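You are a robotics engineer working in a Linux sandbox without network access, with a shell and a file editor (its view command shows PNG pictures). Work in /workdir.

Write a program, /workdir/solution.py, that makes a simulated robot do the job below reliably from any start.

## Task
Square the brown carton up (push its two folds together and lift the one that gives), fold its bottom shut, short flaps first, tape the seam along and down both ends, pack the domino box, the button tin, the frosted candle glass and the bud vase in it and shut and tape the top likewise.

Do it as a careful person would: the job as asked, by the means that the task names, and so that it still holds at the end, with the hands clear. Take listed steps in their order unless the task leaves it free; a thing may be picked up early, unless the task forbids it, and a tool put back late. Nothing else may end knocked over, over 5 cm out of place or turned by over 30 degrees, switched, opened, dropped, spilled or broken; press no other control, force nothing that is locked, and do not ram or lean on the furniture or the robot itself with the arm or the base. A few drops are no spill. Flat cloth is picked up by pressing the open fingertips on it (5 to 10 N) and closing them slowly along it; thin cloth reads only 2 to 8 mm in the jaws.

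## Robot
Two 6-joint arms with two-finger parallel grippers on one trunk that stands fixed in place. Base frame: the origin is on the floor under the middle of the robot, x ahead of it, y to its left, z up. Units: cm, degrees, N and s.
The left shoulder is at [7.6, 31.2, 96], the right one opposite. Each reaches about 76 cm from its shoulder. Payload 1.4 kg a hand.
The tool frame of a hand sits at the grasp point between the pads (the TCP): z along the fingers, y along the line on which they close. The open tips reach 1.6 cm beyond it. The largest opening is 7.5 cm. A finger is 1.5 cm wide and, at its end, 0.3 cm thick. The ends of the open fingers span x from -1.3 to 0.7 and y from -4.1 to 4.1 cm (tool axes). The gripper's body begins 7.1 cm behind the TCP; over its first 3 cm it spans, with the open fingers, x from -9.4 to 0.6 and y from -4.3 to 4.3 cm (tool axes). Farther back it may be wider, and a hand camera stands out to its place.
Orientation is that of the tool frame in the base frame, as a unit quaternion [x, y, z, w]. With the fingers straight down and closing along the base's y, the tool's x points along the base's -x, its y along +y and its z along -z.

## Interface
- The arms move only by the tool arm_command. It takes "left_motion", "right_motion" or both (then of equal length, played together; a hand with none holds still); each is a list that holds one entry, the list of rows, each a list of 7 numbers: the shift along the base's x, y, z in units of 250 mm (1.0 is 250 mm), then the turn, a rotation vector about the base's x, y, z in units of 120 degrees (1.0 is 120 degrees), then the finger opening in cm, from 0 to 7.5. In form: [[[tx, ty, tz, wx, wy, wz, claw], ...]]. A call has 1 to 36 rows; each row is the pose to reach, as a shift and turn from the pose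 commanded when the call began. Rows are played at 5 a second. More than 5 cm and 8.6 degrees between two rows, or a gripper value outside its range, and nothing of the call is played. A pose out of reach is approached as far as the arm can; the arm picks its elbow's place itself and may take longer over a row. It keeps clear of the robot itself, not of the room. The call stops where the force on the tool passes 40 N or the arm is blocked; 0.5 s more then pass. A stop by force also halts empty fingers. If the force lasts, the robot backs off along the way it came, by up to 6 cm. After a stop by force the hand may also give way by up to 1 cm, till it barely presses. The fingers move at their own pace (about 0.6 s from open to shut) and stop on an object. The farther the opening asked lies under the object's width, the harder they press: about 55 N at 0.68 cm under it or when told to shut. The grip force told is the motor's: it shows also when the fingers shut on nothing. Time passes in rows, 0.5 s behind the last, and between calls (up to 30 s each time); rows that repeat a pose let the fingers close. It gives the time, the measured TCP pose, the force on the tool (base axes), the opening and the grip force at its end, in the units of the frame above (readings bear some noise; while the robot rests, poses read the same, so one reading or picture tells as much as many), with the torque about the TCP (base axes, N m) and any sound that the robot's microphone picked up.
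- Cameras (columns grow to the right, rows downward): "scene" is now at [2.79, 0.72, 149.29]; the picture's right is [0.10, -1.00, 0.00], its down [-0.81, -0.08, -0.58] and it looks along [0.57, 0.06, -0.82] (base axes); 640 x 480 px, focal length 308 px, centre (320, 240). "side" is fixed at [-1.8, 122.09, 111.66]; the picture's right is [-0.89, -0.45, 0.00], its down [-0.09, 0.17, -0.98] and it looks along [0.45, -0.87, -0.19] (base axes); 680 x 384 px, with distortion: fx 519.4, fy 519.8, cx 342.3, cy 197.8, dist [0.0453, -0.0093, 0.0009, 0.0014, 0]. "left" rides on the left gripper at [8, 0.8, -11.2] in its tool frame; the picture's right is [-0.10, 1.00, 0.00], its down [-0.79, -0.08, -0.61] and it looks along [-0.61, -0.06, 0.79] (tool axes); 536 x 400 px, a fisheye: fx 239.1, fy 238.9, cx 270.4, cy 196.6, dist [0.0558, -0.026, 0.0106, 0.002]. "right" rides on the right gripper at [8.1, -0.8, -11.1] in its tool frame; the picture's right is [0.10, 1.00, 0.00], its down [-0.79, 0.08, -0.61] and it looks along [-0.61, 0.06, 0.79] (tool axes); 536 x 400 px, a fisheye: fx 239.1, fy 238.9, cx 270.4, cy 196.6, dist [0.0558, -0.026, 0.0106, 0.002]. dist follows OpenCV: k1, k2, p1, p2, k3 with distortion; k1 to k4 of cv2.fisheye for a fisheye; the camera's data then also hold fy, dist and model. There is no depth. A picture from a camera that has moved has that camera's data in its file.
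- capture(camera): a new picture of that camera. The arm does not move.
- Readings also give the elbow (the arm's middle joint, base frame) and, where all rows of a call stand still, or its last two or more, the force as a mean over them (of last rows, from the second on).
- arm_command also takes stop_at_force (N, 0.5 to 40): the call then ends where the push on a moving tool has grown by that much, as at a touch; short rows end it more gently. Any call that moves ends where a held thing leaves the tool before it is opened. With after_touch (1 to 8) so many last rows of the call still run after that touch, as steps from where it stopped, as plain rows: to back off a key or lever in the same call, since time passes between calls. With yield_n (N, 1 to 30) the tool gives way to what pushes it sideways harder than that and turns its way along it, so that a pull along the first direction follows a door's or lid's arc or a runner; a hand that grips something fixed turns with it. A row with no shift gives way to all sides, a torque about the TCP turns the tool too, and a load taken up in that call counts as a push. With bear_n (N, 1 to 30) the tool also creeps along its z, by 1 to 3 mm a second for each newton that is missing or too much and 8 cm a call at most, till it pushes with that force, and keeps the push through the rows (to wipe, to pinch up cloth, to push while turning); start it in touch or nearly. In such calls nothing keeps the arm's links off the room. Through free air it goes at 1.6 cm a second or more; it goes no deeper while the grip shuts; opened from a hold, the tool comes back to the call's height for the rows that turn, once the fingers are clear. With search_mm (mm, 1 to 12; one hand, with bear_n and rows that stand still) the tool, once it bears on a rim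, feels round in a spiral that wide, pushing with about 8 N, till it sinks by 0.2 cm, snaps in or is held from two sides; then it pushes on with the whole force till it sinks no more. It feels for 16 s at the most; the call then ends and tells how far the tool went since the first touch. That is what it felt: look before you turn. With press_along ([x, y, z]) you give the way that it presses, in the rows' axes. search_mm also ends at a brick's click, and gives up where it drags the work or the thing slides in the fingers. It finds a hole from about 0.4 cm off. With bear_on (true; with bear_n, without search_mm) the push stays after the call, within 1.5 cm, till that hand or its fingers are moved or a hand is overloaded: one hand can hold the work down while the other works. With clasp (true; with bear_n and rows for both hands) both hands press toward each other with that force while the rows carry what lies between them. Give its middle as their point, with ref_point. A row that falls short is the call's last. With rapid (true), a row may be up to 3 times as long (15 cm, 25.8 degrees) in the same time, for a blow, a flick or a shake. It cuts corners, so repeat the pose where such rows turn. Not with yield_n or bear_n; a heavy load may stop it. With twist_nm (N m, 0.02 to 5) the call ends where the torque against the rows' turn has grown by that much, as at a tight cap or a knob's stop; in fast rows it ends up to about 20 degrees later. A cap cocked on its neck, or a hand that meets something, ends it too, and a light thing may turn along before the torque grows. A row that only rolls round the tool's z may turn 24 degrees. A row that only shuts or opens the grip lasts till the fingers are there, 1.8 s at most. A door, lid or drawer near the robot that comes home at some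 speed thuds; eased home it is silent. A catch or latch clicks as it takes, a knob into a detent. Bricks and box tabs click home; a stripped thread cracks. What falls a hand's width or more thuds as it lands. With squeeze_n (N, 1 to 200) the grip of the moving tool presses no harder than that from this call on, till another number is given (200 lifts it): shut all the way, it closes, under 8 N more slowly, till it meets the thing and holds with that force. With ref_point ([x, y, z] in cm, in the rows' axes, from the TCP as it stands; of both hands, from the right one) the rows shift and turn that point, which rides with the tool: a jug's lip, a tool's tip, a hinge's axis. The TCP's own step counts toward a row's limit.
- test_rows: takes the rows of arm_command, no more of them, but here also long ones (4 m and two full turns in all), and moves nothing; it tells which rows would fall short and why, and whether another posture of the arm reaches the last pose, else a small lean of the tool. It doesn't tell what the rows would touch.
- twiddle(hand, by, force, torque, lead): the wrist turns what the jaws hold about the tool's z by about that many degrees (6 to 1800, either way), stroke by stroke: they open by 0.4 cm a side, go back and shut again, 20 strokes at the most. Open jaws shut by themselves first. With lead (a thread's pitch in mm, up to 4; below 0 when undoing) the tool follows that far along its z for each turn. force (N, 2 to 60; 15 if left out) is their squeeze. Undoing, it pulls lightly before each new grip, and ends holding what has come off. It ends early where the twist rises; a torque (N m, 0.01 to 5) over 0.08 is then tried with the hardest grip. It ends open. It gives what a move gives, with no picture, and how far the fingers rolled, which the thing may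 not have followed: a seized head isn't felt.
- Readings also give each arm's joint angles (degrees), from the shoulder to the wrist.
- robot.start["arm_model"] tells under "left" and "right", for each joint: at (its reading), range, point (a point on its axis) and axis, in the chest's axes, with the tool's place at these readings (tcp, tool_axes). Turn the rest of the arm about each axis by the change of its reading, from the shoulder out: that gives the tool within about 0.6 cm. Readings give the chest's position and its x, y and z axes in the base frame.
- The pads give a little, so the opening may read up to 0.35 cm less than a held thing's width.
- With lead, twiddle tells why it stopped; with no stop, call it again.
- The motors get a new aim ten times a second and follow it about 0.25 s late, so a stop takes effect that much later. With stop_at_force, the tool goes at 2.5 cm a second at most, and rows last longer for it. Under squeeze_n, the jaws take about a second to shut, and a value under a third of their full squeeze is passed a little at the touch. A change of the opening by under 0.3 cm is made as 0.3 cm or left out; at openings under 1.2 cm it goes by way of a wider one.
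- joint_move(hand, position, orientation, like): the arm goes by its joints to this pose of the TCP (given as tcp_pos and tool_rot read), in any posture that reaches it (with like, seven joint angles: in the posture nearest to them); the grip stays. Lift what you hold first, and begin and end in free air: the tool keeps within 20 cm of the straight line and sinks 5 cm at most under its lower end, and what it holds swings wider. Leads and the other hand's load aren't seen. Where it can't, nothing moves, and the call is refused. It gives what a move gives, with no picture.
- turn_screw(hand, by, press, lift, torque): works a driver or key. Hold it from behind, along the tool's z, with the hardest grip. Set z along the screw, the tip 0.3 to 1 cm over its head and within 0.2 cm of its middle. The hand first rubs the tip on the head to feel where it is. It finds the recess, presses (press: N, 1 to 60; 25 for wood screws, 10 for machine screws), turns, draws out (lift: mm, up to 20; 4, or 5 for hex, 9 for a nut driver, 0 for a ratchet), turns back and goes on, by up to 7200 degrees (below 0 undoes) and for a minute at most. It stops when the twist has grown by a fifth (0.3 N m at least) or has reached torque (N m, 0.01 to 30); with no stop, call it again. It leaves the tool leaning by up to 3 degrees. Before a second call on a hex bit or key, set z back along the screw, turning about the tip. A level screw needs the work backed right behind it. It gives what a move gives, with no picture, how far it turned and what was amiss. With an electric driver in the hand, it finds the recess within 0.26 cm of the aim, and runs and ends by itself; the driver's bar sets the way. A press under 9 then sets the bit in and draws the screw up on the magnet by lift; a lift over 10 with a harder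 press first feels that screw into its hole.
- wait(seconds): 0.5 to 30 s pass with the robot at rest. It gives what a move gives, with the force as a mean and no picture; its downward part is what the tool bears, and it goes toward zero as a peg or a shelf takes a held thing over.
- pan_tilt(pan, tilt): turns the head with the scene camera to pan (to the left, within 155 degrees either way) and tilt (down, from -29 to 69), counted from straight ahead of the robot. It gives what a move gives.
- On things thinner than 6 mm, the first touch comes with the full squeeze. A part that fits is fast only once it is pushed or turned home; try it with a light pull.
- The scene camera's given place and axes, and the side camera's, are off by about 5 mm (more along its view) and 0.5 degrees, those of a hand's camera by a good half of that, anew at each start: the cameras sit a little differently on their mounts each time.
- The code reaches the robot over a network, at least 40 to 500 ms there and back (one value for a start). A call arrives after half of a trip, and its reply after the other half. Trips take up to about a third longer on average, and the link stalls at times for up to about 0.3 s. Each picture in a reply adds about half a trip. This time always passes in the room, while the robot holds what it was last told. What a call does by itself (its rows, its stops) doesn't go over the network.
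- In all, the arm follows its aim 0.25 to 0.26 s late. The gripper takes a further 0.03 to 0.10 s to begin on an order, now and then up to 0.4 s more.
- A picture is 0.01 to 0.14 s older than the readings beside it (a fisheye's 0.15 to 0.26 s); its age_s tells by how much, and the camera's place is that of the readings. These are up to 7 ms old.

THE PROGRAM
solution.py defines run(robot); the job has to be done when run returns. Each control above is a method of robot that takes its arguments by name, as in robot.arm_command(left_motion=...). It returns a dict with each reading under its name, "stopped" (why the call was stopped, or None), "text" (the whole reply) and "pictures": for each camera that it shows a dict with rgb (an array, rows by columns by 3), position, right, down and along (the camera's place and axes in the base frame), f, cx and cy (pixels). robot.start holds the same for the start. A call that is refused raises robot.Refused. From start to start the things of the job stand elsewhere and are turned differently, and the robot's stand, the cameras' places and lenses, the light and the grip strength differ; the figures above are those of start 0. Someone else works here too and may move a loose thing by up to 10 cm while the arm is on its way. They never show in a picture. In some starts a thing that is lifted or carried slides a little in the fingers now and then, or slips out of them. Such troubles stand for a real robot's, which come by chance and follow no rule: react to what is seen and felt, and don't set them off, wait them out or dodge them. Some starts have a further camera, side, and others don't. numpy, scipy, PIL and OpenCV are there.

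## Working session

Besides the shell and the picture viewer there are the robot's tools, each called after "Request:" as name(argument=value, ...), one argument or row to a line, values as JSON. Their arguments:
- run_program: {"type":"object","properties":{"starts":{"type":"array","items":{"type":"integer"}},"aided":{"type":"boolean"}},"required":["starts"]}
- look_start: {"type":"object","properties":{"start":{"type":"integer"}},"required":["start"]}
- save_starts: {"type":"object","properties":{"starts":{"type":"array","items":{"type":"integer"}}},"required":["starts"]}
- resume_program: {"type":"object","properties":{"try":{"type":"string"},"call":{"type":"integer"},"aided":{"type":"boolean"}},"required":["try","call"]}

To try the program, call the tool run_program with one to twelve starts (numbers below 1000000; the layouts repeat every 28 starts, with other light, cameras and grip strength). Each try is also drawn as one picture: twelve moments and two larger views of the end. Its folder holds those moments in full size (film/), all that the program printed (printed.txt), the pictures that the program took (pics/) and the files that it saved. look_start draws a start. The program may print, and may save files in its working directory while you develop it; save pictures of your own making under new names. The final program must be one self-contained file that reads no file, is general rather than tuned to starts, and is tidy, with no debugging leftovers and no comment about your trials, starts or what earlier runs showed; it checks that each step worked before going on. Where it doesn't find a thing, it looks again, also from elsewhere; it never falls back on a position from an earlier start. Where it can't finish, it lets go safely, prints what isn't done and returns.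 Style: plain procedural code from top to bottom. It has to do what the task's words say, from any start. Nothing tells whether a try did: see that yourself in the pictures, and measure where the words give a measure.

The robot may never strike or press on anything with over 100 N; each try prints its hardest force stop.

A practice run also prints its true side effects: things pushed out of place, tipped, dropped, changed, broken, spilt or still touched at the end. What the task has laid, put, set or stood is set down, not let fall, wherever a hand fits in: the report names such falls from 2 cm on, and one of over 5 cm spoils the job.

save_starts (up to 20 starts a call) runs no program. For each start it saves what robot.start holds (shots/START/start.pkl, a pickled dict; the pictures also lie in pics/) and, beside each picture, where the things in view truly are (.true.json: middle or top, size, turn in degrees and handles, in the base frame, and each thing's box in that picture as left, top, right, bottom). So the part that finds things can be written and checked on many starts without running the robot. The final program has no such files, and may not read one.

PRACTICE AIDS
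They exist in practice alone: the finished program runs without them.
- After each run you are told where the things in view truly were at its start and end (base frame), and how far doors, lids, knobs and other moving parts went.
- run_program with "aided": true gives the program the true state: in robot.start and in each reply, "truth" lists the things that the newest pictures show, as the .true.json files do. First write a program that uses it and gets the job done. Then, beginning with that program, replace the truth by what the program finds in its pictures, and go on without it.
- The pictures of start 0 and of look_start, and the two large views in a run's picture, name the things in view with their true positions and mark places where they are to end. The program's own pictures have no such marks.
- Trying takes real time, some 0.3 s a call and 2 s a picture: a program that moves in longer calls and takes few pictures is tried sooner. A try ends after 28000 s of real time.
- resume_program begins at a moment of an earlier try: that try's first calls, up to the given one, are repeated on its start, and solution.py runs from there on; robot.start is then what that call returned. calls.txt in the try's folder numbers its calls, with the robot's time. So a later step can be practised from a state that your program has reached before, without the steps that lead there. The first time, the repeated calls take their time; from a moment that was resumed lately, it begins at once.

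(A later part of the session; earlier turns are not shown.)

```bash
cd /workdir && cat src/40_carton*.py
```

```text
# ---------------------------------------------------------------- making up the carton

def drag(middle, to, spin):
    """Presses on the flat carton with both hands and slides it over the table."""
    def spot(hand, f):
        return middle + f * (to - middle) + rot(Z, (f - 0.5) * spin) @ Y * 10 * SIDE[hand]

    def hand_at(hand, f, up=0.0, down=0.0, pull=0.0):
        push = pull * unit(spot(hand, 1) - spot(hand, 0)) - down * Z
        return tips_at(hand, spot(hand, f) + (1.0 + up) * Z, leaning(rot(Z, -30 * SIDE[hand]) @ X, 22), 0, push)
    move(**{hand: swing(hand, hand_at(hand, 0, up=16)) for hand in SIDE})
    move(**{hand: hand_at(hand, 0, up=2.5) for hand in SIDE})
    move(**{hand: hand_at(hand, 0, down=6) for hand in SIDE}, speed=4)
    move(**{hand: [hand_at(hand, f, down=6, pull=5.5) for f in (0, 0.25, 0.5, 0.75, 1)] for hand in SIDE}, speed=7)
    move(**{hand: [hand_at(hand, 1, down=4), hand_at(hand, 1, up=2), hand_at(hand, 1, up=16)] for hand in SIDE}, speed=15)


def square_up(middle, A, widths):
    """Pushes the two folds together and lifts the right one, which gives.

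    The lower finger of each hand rests on the table, so the opening sets the height at which the upper one meets
    its fold."""
    along = A[:, 1]
    R = {hand: A @ rot(X, -28 * SIDE[hand]) @ DOWN for hand in SIDE}
    width = dict(zip(SIDE, widths))

    def before(hand, up):
        return tips_at(hand, middle + SIDE[hand] * (20.5 + 0.44 * width[hand]) * along + up * Z, R[hand], width[hand])

    def pushing(hand, p, push):
        return (*loaded(hand, p, R[hand], push), width[hand])

    def arc(angle):
        return right + 15 * (along * (1 - cos(angle)) + Z * sin(angle))

    def squeeze(*steps):
        move(left=[pushing('left', left, -force * along - 5 * Z) for angle, force in steps],
             right=[pushing('right', arc(angle), force * unit(left - arc(angle))) for angle, force in steps], speed=7)
        angles()
    move(**{hand: swing(hand, before(hand, 17)) for hand in SIDE})
    move(**{hand: before(hand, 2.4) for hand in SIDE})
    move(**{hand: before(hand, -0.4) for hand in SIDE}, speed=3)
    left, right = (pose(hand)[0] for hand in SIDE)
    move(left=pushing('left', left, -along - 5 * Z),
         right=[pushing('right', right + far * along, 2.5 * along - 3 * Z) for far in (0, 4.2)], speed=4)
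    left, right = (vec(*pose(hand)[0][:2], p[2]) for hand, p in zip(SIDE, (left, right)))
    squeeze((0, 12), (3, 22), (10, 22), (16, 16), (24, 13))
    squeeze((32, 11), (44, 9), (56, 7), (70, 6), (84, 5))
    squeeze((70, 2), (55, 1), (42, 0))
    move(right=[shifted('right', 4 * Z - 3 * along), shifted('right', 9 * Z - 4 * along)],
         left=[before('left', 2), before('left', 17)], speed=12)


def pinch(hand, force):
    """Shuts the fingers on one layer of card."""
    width = grip(hand, 0, force); angles()
    if not 0.12 < width < 0.55:
        raise Trouble('a flap was missed')


def flap_grip(root, A, slope, lean):
    """The right hand's pose on the flap that points to the robot from root and rises by slope."""
    d = A @ rot(Y, slope) @ X
    return root - 5.0 * d, frame(d * cos(lean) + A[:, 1] * sin(lean), d)


def stand_up(root, A, end):
    """Pinches the upper bottom flap of the lying carton and stands it bottom up. The hand keeps its hold.

    The wrist cannot come level with the flap, so the hand rises while it shuts and the carton tilts into its grip."""
    B, R = A @ rot(Y, 42), flap_grip(root, A, 42, 45)[1]

    def under(ahead, up, width):
        return root + A @ vec(ahead - 7.5, 0, up) + B @ vec(2.8, 0, width / 2), R, width
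    move(right=swing('right', under(-6, 9, 7.5)))
    move(right=[under(-5.5, 0.7, 7.5), under(0.3, 0.3, 7.5), under(0.3, 0.5, 4.4)], speed=7); angles()
    move(right=[under(1.5, 3.5, 3.2), under(2.7, 6.5, 2.2), under(4, 9.5, 0), under(5, 12.5, 0)], speed=8, squeeze_n=200); angles()
    pinch('right', 200)
    move(right=[(*flap_grip(vec(*root[:2], TABLE + 22), A, 65, 45), 0), (*flap_grip(end + vec(-5, 0, 5), np.eye(3), 90, 45), 0),
                (*flap_grip(end + vec(-1, 0, 3), np.eye(3), 95, 45), 0)], speed=8, turn=30); angles()
    move(right=[(*flap_grip(end + by, np.eye(3), slope, 45), 0) for by, slope in ((vec(-1, 0, 1), 97), (-0.3 * Z, 95))], speed=4); angles()


# ---------------------------------------------------------------- folding flaps

def hinge(mid, A, side):
    """The middle of an upper flap's crease, and the way out from it."""
    return mid + A @ (side * vec(7.67, 11.17, 0)) + Z * (5.1 if side[0] else 4.7), A @ side


def astride(hand, root, out, toward, lean, width, up=5.0, roll=0.0, push=(0, 0, 0)):
    """The pose with a finger on either side of a standing flap, rolled inward about its crease."""
    Q = rot(np.cross(out, Z), roll)
    return tips_at(hand, root + up * Q[:, 2], Q @ leaning(toward, lean), width, push)


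def facing(hand, root, out, inward, up, lean, sideways=0.0, down=0.0, width=4.0):
    """The pose of a hand that comes from outside a wall, with its fingertips so far inward and up from the crease."""
    return tips_at(hand, root - inward * out + up * Z, leaning(-out, lean), width, -sideways * out - down * Z)


def on_flap(hand, root, out, angle, lean, force, width=4.0):
    """The pose with the fingertips on a flap that is folded in by angle, pushing square to it."""
    c, s, slope = cos(angle), sin(angle), max(angle, 24)
    return facing(hand, root, out, 5.7 * s - 0.5 * c, 5.7 * c + 0.5 * s, lean, force * cos(slope), force * sin(slope), width)


def push_flap(hand, root, out, angle, goal, leans, backing):
    """Pushes a flap on from an angle to the goal, harder where it holds back.

    The hand's lean goes from the first of the leans to the second; backing gives the other hand's pose for a push."""
    force = 3.0
    for _ in range(24):
        ahead = angle + 12
        move(**{hand: on_flap(hand, root, out, ahead, np.interp(ahead, (30, 75), leans), force),
                OTHER[hand]: backing(force * cos(max(ahead, 24)))}, speed=6); angles()
        p, R = pose(hand)
        tip = p + 1.5 * R[:, 2] - root
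        angle = bearing((tip[2], -tip @ out)) + 5
        force = max(2.0, force + 0.13 * (ahead - angle))
        print('    push', angle, force)
        if angle > goal:
            return
        if force > 14:
            break
    raise Trouble('a flap is stuck')


def take_far_flap(root, A, end):
    """Pinches the far flap of the carton that stands bottom up, and slides it into place. The hand keeps its hold."""
    p, R = flap_grip(root, A, 90, 45)
    ajar = p + 1.5 * A[:, 0]
    move(right=swing('right', (ajar + 8 * Z, R, 7.5)))
    move(right=[(ajar, R, 7.5), (p, R, 3)], speed=7)
    pinch('right', 200)
    move(right=(*flap_grip(end, np.eye(3), 95, 45), 0), speed=6, turn=25)


def bend_walls(mid, shear):
    """With the right hand still on the far flap: takes the near one, and bends the walls over so that they stay open.

    The left hand goes in at the flap's middle, where the tube is wide, and opens it as it slides toward the corner."""
    def holds(shear, force=0.0, width=0.0, along=6.0, lean=42, up=4.5):
        across, push = 7.67 * rot(Z, shear) @ X, force * rot(Z, shear) @ Y
        return dict(left=astride('left', mid - across + vec(0, along, 5.1), -X, -Y, lean, width, up, push=-push),
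                    right=(*loaded('right', *flap_grip(mid + across + 4.9 * Z, np.eye(3), 96, 45), push), 0))

    def go(*steps, **how):
        move(**{hand: [holds(*step)[hand] for step in steps] for hand in SIDE}, **how); angles()
    move(left=swing('left', holds(shear, 0, 7.5, -0.5, 25, 11)['left']))
    go((shear, 0, 7.5, -0.5, 25), speed=8)
    go((max(shear, -48), 0, 2.6, 0, 25), (-32, 0, 1.6, 4, 36), (-28, 0, 1.6), speed=6)
    pinch('left', 200)
    go((-25, 2), (-10, 3), (10, 4), (28, 5), (45, 5), speed=5)
    go((30, 2), (15, 0), (0, 0), speed=5)
    grip('left', 5)
    move(left=holds(0, 0, 5, up=12)['left'], speed=10); angles()


def fold_first(mid, angle):
    """With the right hand still on the far flap: sets the walls square, and folds the left flap, which keeps them so.

    The flap is first rolled in between the long ones in a pinch. Then it is pushed near the held corner, where the
    push does not shear the tube."""
    def anchor(slope):
        return (*flap_grip(mid + vec(7.67, 0, 4.9), np.eye(3), slope, 45), 0)
    root, out = hinge(mid, np.eye(3), Y)
    flap = ('left', root + 1.5 * X, out, X, 44)
    ajar = ('left', root + 1.5 * X + (1 - 3.75 * sin(angle)) * out, out, X, 44, 7.5)
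    move(left=swing('left', astride(*ajar, up=12)), right=anchor(101))
    move(left=astride(*ajar), speed=10)
    move(left=[astride(*flap, 4), astride(*flap, 2)], speed=4)
    pinch('left', 40)
    move(left=[astride(*flap, 0, roll=roll) for roll in (13, 26, 38, 52)], speed=6, turn=25); angles()
    move(left=[astride(*flap, 0, roll=24), astride(*flap, 4, roll=22), astride(*flap, 4, up=12, roll=10)], speed=8); angles()
    corner = root + 4.2 * X
    move(left=[facing('left', corner, out, -1, 11, 42), facing('left', corner, out, -1, 5.8, 42)], right=anchor(96))
    push_flap('left', corner, out, 8, 72, (42, 40), lambda push: anchor(96))
    move(left=[on_flap('left', corner, out, 35, 42, 0), facing('left', corner, out, 1, 10, 40)], speed=10); angles()
    crease_down(mid, np.eye(3), left=152)
    grip('right', 4)
    move(right=shifted('right', vec(0, -5, 6)), speed=12)


def fold(hand, mid, A, side, lean=42):
    """Pushes a flap over with one hand while the other, at this lean, backs the opposite wall."""
    other, (root, out), wall = OTHER[hand], hinge(mid, A, side), hinge(mid, A, -side)

    def backing(push):
        return facing(other, *wall, -0.5, -1.2, lean, push, width=6)
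    above, beside = facing(other, *wall, -4.5, 11, lean, width=6), facing(other, *wall, -3, -1.2, lean, width=6)
    move(**{hand: swing(hand, facing(hand, root, out, -6, 11, 25)), other: swing(other, above)})
    move(**{hand: facing(hand, root, out, -5.5, 5.6, 20), other: beside})
    move(**{hand: on_flap(hand, root, out, -20, 18, 0), other: backing(0.5)}, speed=6)
    push_flap(hand, root, out, -20, 68, (18, 37), backing)
    move(**{hand: on_flap(hand, root, out, 92, 38, 8), other: backing(0.5)}, speed=6); angles()
    move(**{hand: [on_flap(hand, root, out, 50, 45, 0), facing(hand, root, out, -2, 11, 45)], other: [beside, above]}, speed=12)
    angles()


def crease_down(mid, A, **depths):
    """Each of the named hands bends the half folded short flap on its side so far down; bent far, it stays level."""
    flaps = {hand: (hand, *hinge(mid, A, SIDE[hand] * Y)) for hand in depths}
    down = ((35, 42, 0), (60, 40, 1), (80, 38, 3), (97, 36, 4), (115, 30, 4), (135, 22, 4), (152, 15, 4))
    move(**{hand: swing(hand, facing(*flaps[hand], 1, 10, 40)) for hand in depths})
    move(**{hand: [on_flap(*flaps[hand], *step) for step in down if step[0] <= depths[hand]] for hand in depths}, speed=6); angles()
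    move(**{hand: [on_flap(*flaps[hand], *step, 0) for step in ((depths[hand] * 0.75, 32), (75, 36), (40, 40))]
            + [facing(*flaps[hand], -4, 12, 40)] for hand in depths}, speed=12); angles()


def turn_carton(mid, A, to, B):
    """Pinches the near long flap with the left hand, and slides and turns the carton over the table."""
    def on_way(f, width, up=5.0):
        Q = turned(f * rotvec(B @ A.T)) @ A
        root, out = hinge(mid + f * (to - mid), Q, -X)
        return astride('left', root + 4 * Q[:, 1], out, -Q[:, 1], 42, width, up)
    move(left=swing('left', on_way(0, 7, 11)))
    move(left=on_way(0, 7, 4), speed=8)
    pinch('left', 40)
    move(left=[on_way(f, 0, 4.2) for f in (0.25, 0.5, 0.75, 1)], speed=8, turn=25); angles()
    grip('left', 5); angles()
    move(left=on_way(1, 5, 12), speed=10)


def catch_short(mid, A):
    """Keeps the left flap down with one hand, and rolls the far flap in over it with the other."""
    short, (root, out) = ('left', *hinge(mid, A, Y)), hinge(mid, A, X)
    flap = ('right', root - 7.5 * A[:, 1], out, A[:, 1], 62)
    move(left=swing('left', facing(*short, 1, 10, 45)), right=swing('right', astride(*flap, 7, 11)))
    move(left=[on_flap(*short, *step) for step in ((45, 48, 0), (75, 46, 1), (88, 45, 2))], right=astride(*flap, 7, 4.5), speed=7); angles()
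    pinch('right', 200)
    for roll in (20, 40, 55, 64):
        move(right=astride(*flap, 0, 4.5, roll, push=-3 * Z - 2 * out), speed=6, turn=25); angles()
    move(right=[astride(*flap, 0, 4.5, 36), astride(*flap, 3, 4.5, 34), astride(*flap, 3, 12, 25)], speed=8); angles()
    move(left=[on_flap(*short, 60, 45, 0), facing(*short, -3, 11, 45)], speed=10); angles()
```

```bash
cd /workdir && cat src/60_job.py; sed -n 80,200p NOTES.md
```

```text
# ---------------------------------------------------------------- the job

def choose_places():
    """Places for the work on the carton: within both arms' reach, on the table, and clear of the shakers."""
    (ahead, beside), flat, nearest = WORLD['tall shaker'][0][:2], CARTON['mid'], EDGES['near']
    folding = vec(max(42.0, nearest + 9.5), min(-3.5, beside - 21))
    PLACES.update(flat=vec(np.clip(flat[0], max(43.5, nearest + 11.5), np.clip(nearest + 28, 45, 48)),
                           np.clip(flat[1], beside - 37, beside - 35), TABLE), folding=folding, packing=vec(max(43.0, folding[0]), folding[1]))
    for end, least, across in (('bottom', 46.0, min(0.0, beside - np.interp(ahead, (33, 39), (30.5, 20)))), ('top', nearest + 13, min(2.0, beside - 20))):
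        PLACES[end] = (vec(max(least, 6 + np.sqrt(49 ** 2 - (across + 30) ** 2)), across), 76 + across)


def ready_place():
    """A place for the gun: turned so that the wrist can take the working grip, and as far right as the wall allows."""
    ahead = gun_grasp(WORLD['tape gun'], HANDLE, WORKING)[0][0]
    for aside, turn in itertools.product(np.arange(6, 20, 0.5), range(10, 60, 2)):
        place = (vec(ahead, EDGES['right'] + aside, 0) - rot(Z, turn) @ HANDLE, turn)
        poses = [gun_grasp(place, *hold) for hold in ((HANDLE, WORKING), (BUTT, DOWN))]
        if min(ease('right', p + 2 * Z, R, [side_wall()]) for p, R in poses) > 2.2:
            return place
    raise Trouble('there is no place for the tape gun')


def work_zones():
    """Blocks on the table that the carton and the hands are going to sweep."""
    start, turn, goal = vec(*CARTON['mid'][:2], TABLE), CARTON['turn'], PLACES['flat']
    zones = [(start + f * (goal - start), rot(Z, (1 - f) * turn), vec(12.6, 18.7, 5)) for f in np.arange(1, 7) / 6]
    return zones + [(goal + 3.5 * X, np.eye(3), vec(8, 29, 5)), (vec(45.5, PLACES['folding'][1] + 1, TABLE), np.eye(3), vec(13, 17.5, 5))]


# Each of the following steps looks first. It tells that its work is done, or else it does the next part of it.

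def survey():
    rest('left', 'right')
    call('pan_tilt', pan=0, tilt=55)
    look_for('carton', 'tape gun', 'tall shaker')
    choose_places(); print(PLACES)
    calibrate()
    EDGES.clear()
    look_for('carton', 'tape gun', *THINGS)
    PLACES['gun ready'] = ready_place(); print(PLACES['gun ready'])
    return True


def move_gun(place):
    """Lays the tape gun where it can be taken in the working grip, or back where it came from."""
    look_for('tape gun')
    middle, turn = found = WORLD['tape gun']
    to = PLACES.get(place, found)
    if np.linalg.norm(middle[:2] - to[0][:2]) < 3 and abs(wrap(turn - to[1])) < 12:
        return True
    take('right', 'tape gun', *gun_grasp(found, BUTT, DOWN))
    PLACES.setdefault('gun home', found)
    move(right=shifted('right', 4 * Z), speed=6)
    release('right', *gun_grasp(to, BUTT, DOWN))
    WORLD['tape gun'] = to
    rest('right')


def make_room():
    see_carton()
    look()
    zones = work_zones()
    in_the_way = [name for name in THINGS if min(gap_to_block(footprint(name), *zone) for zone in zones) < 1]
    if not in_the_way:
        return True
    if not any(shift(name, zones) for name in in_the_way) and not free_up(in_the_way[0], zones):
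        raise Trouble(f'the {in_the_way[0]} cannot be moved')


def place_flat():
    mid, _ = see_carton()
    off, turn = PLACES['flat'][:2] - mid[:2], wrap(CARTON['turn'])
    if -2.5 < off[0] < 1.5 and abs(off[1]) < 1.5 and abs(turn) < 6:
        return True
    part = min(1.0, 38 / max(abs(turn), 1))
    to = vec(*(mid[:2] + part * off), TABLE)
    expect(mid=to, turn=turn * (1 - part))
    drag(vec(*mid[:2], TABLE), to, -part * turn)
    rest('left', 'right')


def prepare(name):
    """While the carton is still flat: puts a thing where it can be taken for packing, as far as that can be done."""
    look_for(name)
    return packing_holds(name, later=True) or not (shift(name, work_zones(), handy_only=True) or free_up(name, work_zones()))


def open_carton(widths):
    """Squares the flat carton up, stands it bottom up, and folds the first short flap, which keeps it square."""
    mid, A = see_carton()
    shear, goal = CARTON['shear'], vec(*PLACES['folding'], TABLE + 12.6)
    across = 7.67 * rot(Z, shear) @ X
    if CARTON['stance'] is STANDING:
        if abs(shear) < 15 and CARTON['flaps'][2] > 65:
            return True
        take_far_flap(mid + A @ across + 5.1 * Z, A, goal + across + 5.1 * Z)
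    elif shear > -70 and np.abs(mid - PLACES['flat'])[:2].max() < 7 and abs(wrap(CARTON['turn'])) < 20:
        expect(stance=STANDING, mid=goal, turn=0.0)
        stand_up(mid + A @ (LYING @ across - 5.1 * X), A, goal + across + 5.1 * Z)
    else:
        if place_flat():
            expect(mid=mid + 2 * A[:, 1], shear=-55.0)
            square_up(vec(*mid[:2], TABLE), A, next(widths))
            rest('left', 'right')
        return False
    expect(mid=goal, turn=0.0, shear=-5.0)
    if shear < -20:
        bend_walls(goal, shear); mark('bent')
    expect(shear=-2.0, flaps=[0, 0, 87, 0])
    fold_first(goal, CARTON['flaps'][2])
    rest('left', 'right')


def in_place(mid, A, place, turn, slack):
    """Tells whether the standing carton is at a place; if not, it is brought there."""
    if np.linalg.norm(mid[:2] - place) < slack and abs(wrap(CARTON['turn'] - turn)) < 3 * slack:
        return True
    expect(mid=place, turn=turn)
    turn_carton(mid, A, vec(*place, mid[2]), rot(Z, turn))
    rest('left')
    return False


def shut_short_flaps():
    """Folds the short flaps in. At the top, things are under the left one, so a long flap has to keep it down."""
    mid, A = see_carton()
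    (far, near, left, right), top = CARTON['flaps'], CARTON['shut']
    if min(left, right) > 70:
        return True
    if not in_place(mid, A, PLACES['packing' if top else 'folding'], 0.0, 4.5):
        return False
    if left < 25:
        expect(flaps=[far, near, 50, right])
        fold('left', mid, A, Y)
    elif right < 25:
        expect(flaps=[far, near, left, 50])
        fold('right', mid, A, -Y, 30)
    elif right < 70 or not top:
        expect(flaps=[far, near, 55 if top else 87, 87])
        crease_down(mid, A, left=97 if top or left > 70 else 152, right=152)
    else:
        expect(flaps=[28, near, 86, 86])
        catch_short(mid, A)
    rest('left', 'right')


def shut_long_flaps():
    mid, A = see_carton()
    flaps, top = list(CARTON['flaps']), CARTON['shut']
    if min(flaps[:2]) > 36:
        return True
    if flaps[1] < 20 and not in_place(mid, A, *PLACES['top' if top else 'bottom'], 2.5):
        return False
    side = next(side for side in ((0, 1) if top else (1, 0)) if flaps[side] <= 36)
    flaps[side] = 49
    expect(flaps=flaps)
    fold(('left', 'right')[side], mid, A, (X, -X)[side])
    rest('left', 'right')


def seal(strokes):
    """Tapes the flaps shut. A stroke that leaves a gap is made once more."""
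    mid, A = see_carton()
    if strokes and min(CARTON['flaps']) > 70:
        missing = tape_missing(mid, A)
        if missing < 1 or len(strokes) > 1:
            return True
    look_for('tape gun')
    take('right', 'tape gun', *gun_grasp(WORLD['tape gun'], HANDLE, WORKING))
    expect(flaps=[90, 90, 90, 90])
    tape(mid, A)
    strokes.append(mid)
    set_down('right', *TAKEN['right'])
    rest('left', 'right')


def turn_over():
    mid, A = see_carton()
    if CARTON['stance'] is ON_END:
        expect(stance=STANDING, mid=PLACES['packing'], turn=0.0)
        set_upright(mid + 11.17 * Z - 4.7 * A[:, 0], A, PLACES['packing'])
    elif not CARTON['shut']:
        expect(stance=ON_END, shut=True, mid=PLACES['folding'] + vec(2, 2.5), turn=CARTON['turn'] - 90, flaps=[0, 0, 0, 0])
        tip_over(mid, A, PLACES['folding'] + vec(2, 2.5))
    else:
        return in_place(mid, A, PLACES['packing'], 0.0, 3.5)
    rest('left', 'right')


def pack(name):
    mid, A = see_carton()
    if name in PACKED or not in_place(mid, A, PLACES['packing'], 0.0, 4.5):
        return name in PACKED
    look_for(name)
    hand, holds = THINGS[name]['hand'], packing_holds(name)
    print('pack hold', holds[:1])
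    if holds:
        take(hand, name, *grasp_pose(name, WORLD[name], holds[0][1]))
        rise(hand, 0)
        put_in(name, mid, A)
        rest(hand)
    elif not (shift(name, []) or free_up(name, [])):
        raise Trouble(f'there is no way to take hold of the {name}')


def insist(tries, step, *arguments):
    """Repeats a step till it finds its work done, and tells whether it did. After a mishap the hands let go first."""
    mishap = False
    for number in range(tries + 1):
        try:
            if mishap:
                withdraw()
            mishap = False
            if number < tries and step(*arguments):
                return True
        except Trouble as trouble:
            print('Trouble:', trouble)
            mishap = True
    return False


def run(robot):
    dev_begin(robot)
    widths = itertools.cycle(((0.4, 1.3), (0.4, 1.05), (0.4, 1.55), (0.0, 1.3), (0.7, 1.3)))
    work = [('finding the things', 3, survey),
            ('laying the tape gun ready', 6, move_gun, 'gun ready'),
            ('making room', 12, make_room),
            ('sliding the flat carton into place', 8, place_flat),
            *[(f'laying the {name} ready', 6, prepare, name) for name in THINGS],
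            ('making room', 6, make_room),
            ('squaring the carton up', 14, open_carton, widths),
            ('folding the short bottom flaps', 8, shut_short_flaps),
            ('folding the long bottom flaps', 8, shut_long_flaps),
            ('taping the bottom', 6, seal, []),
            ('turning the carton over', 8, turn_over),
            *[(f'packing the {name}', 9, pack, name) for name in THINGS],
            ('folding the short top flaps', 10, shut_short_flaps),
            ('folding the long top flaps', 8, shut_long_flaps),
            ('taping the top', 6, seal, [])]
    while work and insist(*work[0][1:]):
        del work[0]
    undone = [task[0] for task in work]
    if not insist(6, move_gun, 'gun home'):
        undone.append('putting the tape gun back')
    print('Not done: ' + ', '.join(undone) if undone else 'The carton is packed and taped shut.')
```

```bash
cd /workdir && cat src/10_kin.py src/20_motion.py src/30_world.py src/35_hands.py
```

```text
"""Makes up a flat carton, tapes its bottom, packs four things in it, and shuts and tapes its top.

Lengths are in cm, angles in degrees, forces in N. A pose is (place, axes) or (place, axes, opening).
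"""
import itertools

import cv2
import numpy as np
from scipy import ndimage, optimize
from scipy.spatial.transform import Rotation

X, Y, Z = np.eye(3)
TABLE = 74.0
SIDE = {'left': 1.0, 'right': -1.0}
OTHER = {'left': 'right', 'right': 'left'}
DOWN = np.diag([-1.0, 1.0, -1.0])


class Trouble(Exception):
    """A step did not work."""


# ---------------------------------------------------------------- geometry

def vec(*numbers):
    return np.array(numbers, float)


def unit(v):
    return np.asarray(v, float) / np.linalg.norm(v)


def sin(angle):
    return np.sin(np.radians(angle))


def cos(angle):
    return np.cos(np.radians(angle))


def bearing(v):
    return np.degrees(np.arctan2(v[1], v[0]))


def wrap(angle, period=360):
    return (angle + period / 2) % period - period / 2


def turned(v):
    return cv2.Rodrigues(np.radians(v))[0]


def rot(axis, angle):
    return turned(unit(axis) * angle)


def rotvec(R):
    return Rotation.from_matrix(R).as_rotvec(degrees=True)


def frame(z, x):
    """Tool axes with the fingers along z and the camera side as near to x as may be."""
    z = unit(z)
    x = unit(x - z * np.dot(x, z))
    return np.column_stack([x, np.cross(z, x), z])


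def leaning(toward, lean):
    """Tool axes with the fingers down, but pointing toward this side by lean; the camera is on the other side."""
    return frame(toward * sin(lean) - Z * cos(lean), -toward)


# ---------------------------------------------------------------- the arms

LOW = vec(-148, -88, 2, -88, 2, -118)
HIGH = vec(173, 118, 175, 88, 178, 118)
STIFFNESS = vec(80, 80, 80, 10, 10, 10)


def joints_for(hand, p, R):
    """The six joint angles of a pose, and the degrees left to the nearest joint's end (below 0: out of reach)."""
    s = SIDE[hand]
    w = p - 16.63 * R[:, 2] - 4.4 * R[:, 0] - vec(6, 30 * s, 96)
    pan = bearing(w)
    A = rot(Z, -pan) @ R
    pitch = bearing((A[2, 2], A[0, 2])) % 360
    lean = np.degrees(np.arcsin(np.clip(A[1, 2], -1, 1)))
    out, up = np.hypot(w[0], w[1]) - 2 - 7.4 * sin(pitch), w[2] - 7.4 * cos(pitch)
    stretch = (out ** 2 + up ** 2 - 26.4 ** 2 - 25.224 ** 2) / (2 * 26.4 * 25.224)
    bend = np.degrees(np.arccos(np.clip(stretch, -1, 1)))
    shoulder = bearing((up, out)) - bearing((26.4 + 25.224 * cos(bend), 25.224 * sin(bend)))
    elbow = bend + 13.76
    roll = bearing(((rot(Y, pitch) @ rot(X, -lean)).T @ A)[:, 0])
    q = vec(-s * pan, shoulder, elbow, pitch - shoulder - elbow, 90 + s * lean, -s * roll)
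    return q, min((q - LOW).min(), (HIGH - q).min(), bend - 10 if stretch < 1 else -10 - 100 * (stretch - 1))


def chain(hand, q):
    """The tool's place and axes at these joint angles, with a point on each joint's axis and that axis."""
    s = SIDE[hand]
    p, R = vec(6, 30 * s, 96), np.eye(3)
    links = (((0, 0, 0), -s * Z, 0), ((2, 0, 0), Y, 0), ((0, 0, 26.4), Y, 90), ((24.5, 0, 6), Y, 90),
             ((0, 0, -7.4), s * X, 90), ((0, 0, 0), s * Z, 0))
    points, axes = [], []
    for (shift, axis, zero), angle in zip(links, q):
        p = p + R @ shift
        points.append(p)
        axes.append(R @ axis)
        R = R @ turned(axis * (angle - zero))
    return p + R @ vec(-4.4, 0, -16.63), R @ DOWN, np.array(points), np.array(axes)


def room(hand, p, R):
    return joints_for(hand, p, R)[1]


def reachable(hand, p, R, margin=3.0):
    """The tool's axes, turned as little as is needed for the arm to reach p."""
    for _ in range(30):
        if room(hand, p, R) >= margin:
            break
        R = max((rot(axis, d) @ R for axis in (X, Y, Z) for d in (-1.5, 1.5)), key=lambda Q: room(hand, p, Q))
    return R


def bending(hand, q, push, at):
    """How far the soft joints give when a point of the tool pushes with this force."""
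    p, R, points, axes = chain(hand, q)
    return np.degrees(np.cross(axes, (p + R @ at - points) / 100) @ push / STIFFNESS)


def loaded(hand, p, R, push, at=(0, 0, 1.3)):
    """The pose to ask for so that the arm rests at p, R while a point of the tool pushes with this force."""
    q = joints_for(hand, p, R)[0]
    return chain(hand, q + bending(hand, q, push, at))[:2]


def tips_at(hand, tip, R, opening, push=(0, 0, 0)):
    """The pose that puts the point between the fingertips at tip, pushing with this force."""
    R = reachable(hand, tip - 1.5 * R[:, 2], R, 5)
    return (*loaded(hand, tip - 1.5 * R[:, 2], R, push), opening)


def hand_balls(hand, p, R, opening):
    """Balls (x, y, z, radius) that fill the fingers, the hand, its camera and the wrist."""
    balls = []
    for z, back, half in ((1.3, -0.7, 0.2), (0.2, -1.8, 0.35), (-1.2, -3.0, 0.55), (-2.8, -4.4, 0.75),
                          (-4.4, -6.0, 0.95), (-6.0, -8.3, 1.15)):
        for x in np.linspace(0.6 - half, back, int(2 - back / 1.3)):
            balls += [(x, s * (opening / 2 + half), z, half) for s in (1, -1)]
    balls += [(x, y, -8.0, 0.95) for x in np.linspace(-8.6, -0.2, 6) for y in np.linspace(-3.5, 3.5, 5)]
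    balls += [(-4.4, 0, z, 3.0) for z in (-11, -13, -15, -17.5)] + [(-8.2, 0, -9.6, 1.5)]
    balls += [(x, 0.6 * SIDE[hand], -11.8, 0.6) for x in (0, 1.5, 3, 4.5, 6)] + [(8.4, 0.8 * SIDE[hand], -11.8, 1.9)]
    balls = np.array(balls)
    balls[:, :3] = p + balls[:, :3] @ R.T
    return balls


def arm_balls(hand, p, R):
    """Balls that fill the wrist motor and the two long links."""
    _, _, points, axes = chain(hand, joints_for(hand, p, R)[0])
    balls = [(*(points[4] + SIDE[hand] * d * axes[4]), 4.0) for d in (0.0, 4.0, 8.0)]
    for a, b in ((3, 2), (2, 1)):
        balls += [(*(points[a] + f * (points[b] - points[a])), 4.5) for f in np.linspace(0, 1, 7)]
    return np.array(balls)


def gap_to_block(balls, middle, axes, half):
    """The least distance from the balls to a block (below 0 inside it)."""
    d = np.abs((balls[:, :3] - middle) @ axes) - half
    return (np.linalg.norm(np.maximum(d, 0), axis=1) + np.minimum(d.max(1), 0) - balls[:, 3]).min()


def gap_to_trunk(balls):
    return (np.maximum(balls[:, 0] - 16.5, balls[:, 2] - 91.5) - balls[:, 3]).min()


# ---------------------------------------------------------------- moving

LINK = {}       # the robot and its last reply
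AIM = {}        # for each hand: the pose that is wanted
SENT = {}       # the pose that was commanded for it
HEADING = {}    # the way that each joint last went, from -1 to 1
LOAD = {}       # the weight in the hand, and its place in the tool's axes
TAKEN = {}      # the pose at which the hand took that weight up
EMPTY = (0.0, np.zeros(3))


def begin(robot):
    LINK.update(robot=robot, reply=robot.start)
    for hand in SIDE:
        AIM[hand] = (*pose(hand), float(np.clip(opening(hand), 0, 7.5)))
        SENT[hand] = pose(hand)
        HEADING[hand], LOAD[hand] = np.zeros(6), EMPTY


def call(name, **arguments):
    robot = LINK['robot']
    try:
        reply = getattr(robot, name)(**arguments)
    except robot.Refused as refusal:
        raise Trouble(f'the robot refused: {refusal}')
    if 'left_tcp_pos' in reply:
        LINK['reply'] = reply
    return reply


def pose(hand):
    reply = LINK['reply']
    return vec(*reply[hand + '_tcp_pos']), Rotation.from_quat(reply[hand + '_tool_rot']).as_matrix()


def opening(hand):
    return LINK['reply'][hand + '_gripper_width']


def between(a, b, f):
    return a[0] + f * (b[0] - a[0]), turned(f * rotvec(b[1] @ a[1].T)) @ a[1]


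def rows_apart(a, b, shift, turn):
    return max(np.linalg.norm(b[0] - a[0]) / shift, np.linalg.norm(rotvec(b[1] @ a[1].T)) / turn)


def lead(hand, before, after):
    """The command that takes the hand to a pose: each joint is sent ahead by what friction and load keep it back."""
    q = joints_for(hand, *after[:2])[0]
    way = HEADING[hand] = np.clip(HEADING[hand] + (q - joints_for(hand, *before[:2])[0]) / 0.3, -1, 1)
    reach = np.linalg.norm(after[0][:2] - 10 * after[1][:2, 2] - vec(6, 30 * SIDE[hand]))
    lag = vec(0.25, 0.026 * reach, 0.6 if way[2] > 0 else 0.95, 1.2, 0.75, 0.75)
    q = q + way * lag + bending(hand, q, LOAD[hand][0] * Z, LOAD[hand][1])
    return (*chain(hand, np.clip(q, LOW + 0.5, HIGH - 0.5))[:2], after[2])


def move(left=None, right=None, speed=20.0, turn=38.0, **how):
    """Takes one or both hands through their poses, in step with each other. Returns the robot's words."""
    ways = {hand: way if isinstance(way, list) else [way] for hand, way in (('left', left), ('right', right)) if way}
    track = {hand: [] for hand in ways}
    for k in range(max(map(len, ways.values()))):
        start = dict(AIM)
        goal = {hand: way[min(k, len(way) - 1)] for hand, way in ways.items()}
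        count = int(max(rows_apart(start[hand], goal[hand], speed / 5, turn / 5) for hand in ways) + 0.999) or 1
        for f in np.arange(1, count + 1) / count:
            step = {}
            for hand in ways:
                p, R = between(start[hand], goal[hand], f)
                before, AIM[hand] = AIM[hand], (p, reachable(hand, p, R), goal[hand][2])
                step[hand] = (track[hand][-1] if track[hand] else SENT[hand], lead(hand, before, AIM[hand]))
            parts = int(max(rows_apart(*pair, 4.9, 8.5) for pair in step.values())) + 1
            for hand, (a, b) in step.items():
                track[hand] += [(*between(a, b, part / parts), b[2]) for part in range(1, parts + 1)]
    words = ''
    for first in range(0, len(next(iter(track.values()))), 36):
        rows = {hand + '_motion': [[[*((p - SENT[hand][0]) / 25).tolist(), *(rotvec(R @ SENT[hand][1].T) / 120).tolist(),
                                     float(g)] for p, R, g in track[hand][first:first + 36]]] for hand in ways}
        reply = call('arm_command', **rows, **how)
        words += reply['text']
        short = [hand for hand in ways if reply['stopped'] or hand + ' hand out of reach' in reply['text']]
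        for hand in ways:
            SENT[hand] = pose(hand) if hand in short else track[hand][first:first + 36][-1][:2]
        if short:
            for hand in ways:
                AIM[hand], HEADING[hand] = (*SENT[hand], AIM[hand][2]), np.zeros(6)
            raise Trouble(reply['stopped'] or 'a pose was out of reach')
    return words


def swing(hand, goal):
    """Poses that take the hand to the goal by turning all joints evenly, without sagging on the way."""
    start = AIM[hand]
    q0, q1 = (joints_for(hand, *end[:2])[0] for end in (start, goal))
    count = int(np.abs(q1 - q0).max() / 12) + 1
    way = []
    for f in np.arange(1, count + 1) / count:
        p, R = chain(hand, q0 + f * (q1 - q0))[:2]
        way.append((vec(*p[:2], max(p[2], start[0][2] + f * (goal[0][2] - start[0][2]))), R, goal[2]))
    return way


def grip(hand, width, force=30):
    """Opens or shuts the fingers where they are, and tells how wide they stand."""
    move(**{hand: [(*AIM[hand][:2], width)] * 2}, squeeze_n=force)
    return opening(hand)


def rest(*hands):
    """Takes the hands out to the sides, where they hide little."""
    move(**{hand: swing(hand, (vec(30, 42 * SIDE[hand], 106), leaning(X, 20), 7.5)) for hand in hands}, speed=24)


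def shifted(hand, by, width=None):
    p, R, g = AIM[hand]
    return p + by, R, g if width is None else width


def felt(hand, at=(0, 0, 1.3)):
    """The force with which a point of the tool pushes, from how far the joints stand off their aim."""
    p, R = pose(hand)
    q = joints_for(hand, p, R)[0]
    _, _, points, axes = chain(hand, q)
    torque = STIFFNESS * np.radians(joints_for(hand, *AIM[hand][:2])[0] - q)
    trust = vec(1, 1, 1, 4, 6, 6)
    return np.linalg.lstsq(np.cross(axes, (p + R @ at - points) / 100) * trust[:, None], torque * trust, rcond=None)[0]


# ---------------------------------------------------------------- what stands on the table

SIZE = {
    'domino box': (11.0, 5.0, 3.4), 'button tin': (8.5, 5.2, 3.4), 'frosted candle glass': (5.4, 5.4, 6.4),
    'bud vase': (4.8, 4.8, 7.2), 'tape gun': (30.7, 12.5, 5.8), 'tall shaker': (7.6, 3.9, 9.5),
    'short shaker': (6.0, 3.9, 5.5), 'leaflet': (1.0, 42.0, 29.7),
}
WORLD = {}      # for each thing that has been found: its middle and its turn
EDGES = {}      # the table's near, right and left edge
PACKED = []     # the things that are in the carton
PLACES = {}     # where the carton is to be for each kind of work
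CARTON = {}     # how the carton was last seen
GUESSES = []    # how it may have become since

# How the carton's axes (across, along, toward the end being worked on) lie in each of its stances.
LYING = np.column_stack([Z, Y, -X])
STANDING = np.eye(3)
ON_END = np.column_stack([-Y, Z, -X])
FLAT = 88.7     # the shear of the flat carton


def block_of(name):
    (middle, turn), size = WORLD[name], vec(*SIZE[name])
    axes = rot(Z, turn) @ rot(Y, 30 * (name == 'leaflet'))
    return vec(*middle[:2], TABLE) + axes[:, 2] * size[2] / 2, axes, size / 2


def side_wall():
    """The room's wall that runs along the table's right edge, as a block."""
    return vec(50, EDGES['right'] - 14, 100), np.eye(3), vec(80, 10, 100)


def is_round(name):
    return SIZE[name][0] == SIZE[name][1]


def inside_table(p):
    return np.min([p[0] - EDGES['near'], p[1] - EDGES['right'], EDGES['left'] - p[1]], axis=0)


# ---------------------------------------------------------------- taking things and setting them down

# For each thing: the hand that packs it; its grip for that (height, way beyond its middle, lean); its place in the carton.
THINGS = {
    'domino box': dict(hand='left', height=2.6, beyond=4.3, lean=25, place=(3.5, 0.5)),
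    'button tin': dict(hand='left', height=2.6, beyond=3.0, lean=25, place=(-3.4, -0.8)),
    'bud vase': dict(hand='right', height=6.8, beyond=0.0, lean=48, place=(3.0, 9.1)),
    'frosted candle glass': dict(hand='right', height=4.6, beyond=0.0, lean=45, place=(-3.0, 7.6)),
}
# The width that the fingers read, their squeeze, the weight, and how far ahead of the thing's middle that bears.
HANDLING = {
    'domino box': (4.85, 30, 1.8, 0), 'button tin': (5.05, 30, 1.0, 0), 'bud vase': (2.55, 30, 1.0, 0),
    'frosted candle glass': (5.25, 30, 1.0, 0), 'tape gun': (2.1, 200, 5.5, 3),
}
CARRY = 101.0
TRIED = {}      # where each thing lay when a hand last went for it


def hover(hand, p, R, width):
    """A pose at carrying height over p, drawn in toward the shoulder as far as the arm's reach asks."""
    p = vec(*p[:2], max(CARRY, p[2]))
    inward = unit(vec(6, 30 * SIDE[hand], p[2]) - p)
    for _ in range(20):
        if joints_for(hand, p, R)[0][2] > 40:
            break
        p = p + inward
    return p, reachable(hand, p, R), width


def rise(hand, width):
    """Lifts the hand straight up, and on to carrying height."""
    p, R, _ = AIM[hand]
    move(**{hand: (p + 3 * Z, R, width)}, speed=8)
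    move(**{hand: [(p + 9 * Z, reachable(hand, p + 9 * Z, R), width), hover(hand, p + 9 * Z, R, width)]}, speed=15)


def seen_aside(hand, name):
    """How far the hand's camera sees a thing to the side of its place; None if it is not there."""
    pic = picture(hand)
    claim(pic, parts_of('leaflet'))
    shows, (middle, turn) = fit_thing(pic, name, WORLD[name], reach=5)
    across = unit(pose(hand)[1][:2, 1])
    off = middle - WORLD[name][0][:2]
    print('hand sees', name, shows * 10, off, turn - WORLD[name][1])
    if shows > 0.25 and abs(off @ across) < 2 and np.linalg.norm(off) < 3.5 and abs(turn - WORLD[name][1]) < 15:
        return vec(*across, 0) * (off @ across)
    return None


def take(hand, name, p, R):
    """Takes hold of a thing. The hand's camera has to see it there, unless it has lain there since the last try."""
    (middle, turn), (width, squeeze, weight, ahead) = WORLD[name], HANDLING[name]
    before, TRIED[name] = TRIED.get(name, vec(0, 0)), middle[:2]
    over = vec(*p[:2], TABLE + SIZE[name][2] + 3)
    move(**{hand: swing(hand, hover(hand, p, R, 7.5)) + [(over + 2 * Z, R, 7.5), (over, R, 7.5)]})
    aside = seen_aside(hand, name)
    if aside is None and np.linalg.norm(before - middle[:2]) > 1:
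        raise Trouble(f'the {name} is not where it was')
    aside = 0 * Z if aside is None else 0.6 * aside
    move(**{hand: [(over + aside - Z, R, 7.5), (p + aside, R, 7.5)]}, speed=6)
    grip(hand, 0, squeeze)
    print('width', name, opening(hand) * 10); tell(name)
    if abs(opening(hand) - width) > 0.7:
        raise Trouble(f'the {name} was missed')
    TAKEN[hand] = (p + aside, R)
    LOAD[hand] = (weight, R.T @ (vec(*middle[:2], p[2]) + ahead * rot(Z, turn) @ X - p))


def release(hand, p, R):
    """Lowers the thing in the hand the last bit, and lets go when the table bears it."""
    move(**{hand: (p + 3 * Z, R, 0)}, speed=10, turn=30)
    move(**{hand: (p, R, 0)}, speed=4)
    LOAD[hand] = EMPTY
    move(**{hand: (p - 0.2 * Z, R, 0)})
    grip(hand, 7.5)
    rise(hand, 7.5)


def set_down(hand, p, R):
    move(**{hand: swing(hand, hover(hand, p, R, 0)) + [(p + 9 * Z, reachable(hand, p + 9 * Z, R), 0)]}, speed=15, turn=35)
    release(hand, p, R)


def withdraw():
    """After a mishap: backs both hands off, puts back what one of them still carries, and takes them out to the sides."""
    ways = {}
    for hand in SIDE:
        LOAD[hand] = LOAD[hand] if opening(hand) > 1.2 else EMPTY
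        (p, R), empty = pose(hand), LOAD[hand] is EMPTY
        width, back = min(opening(hand) + 2.2, 7.5) * empty, p + 2 * Z - 2.5 * R[:, 2]
        top = hover(hand, vec(*back[:2], 104 if empty else min(p[2] + 14, 116)), R, width)
        ways[hand] = [(p, R, width)] * 4 + [(back, R, width), (vec(*back[:2], (back[2] + top[0][2]) / 2), R, width), top]
    move(**ways, speed=10)
    for hand in SIDE:
        if LOAD[hand] is not EMPTY:
            set_down(hand, *TAKEN[hand])
    rest('left', 'right')
```

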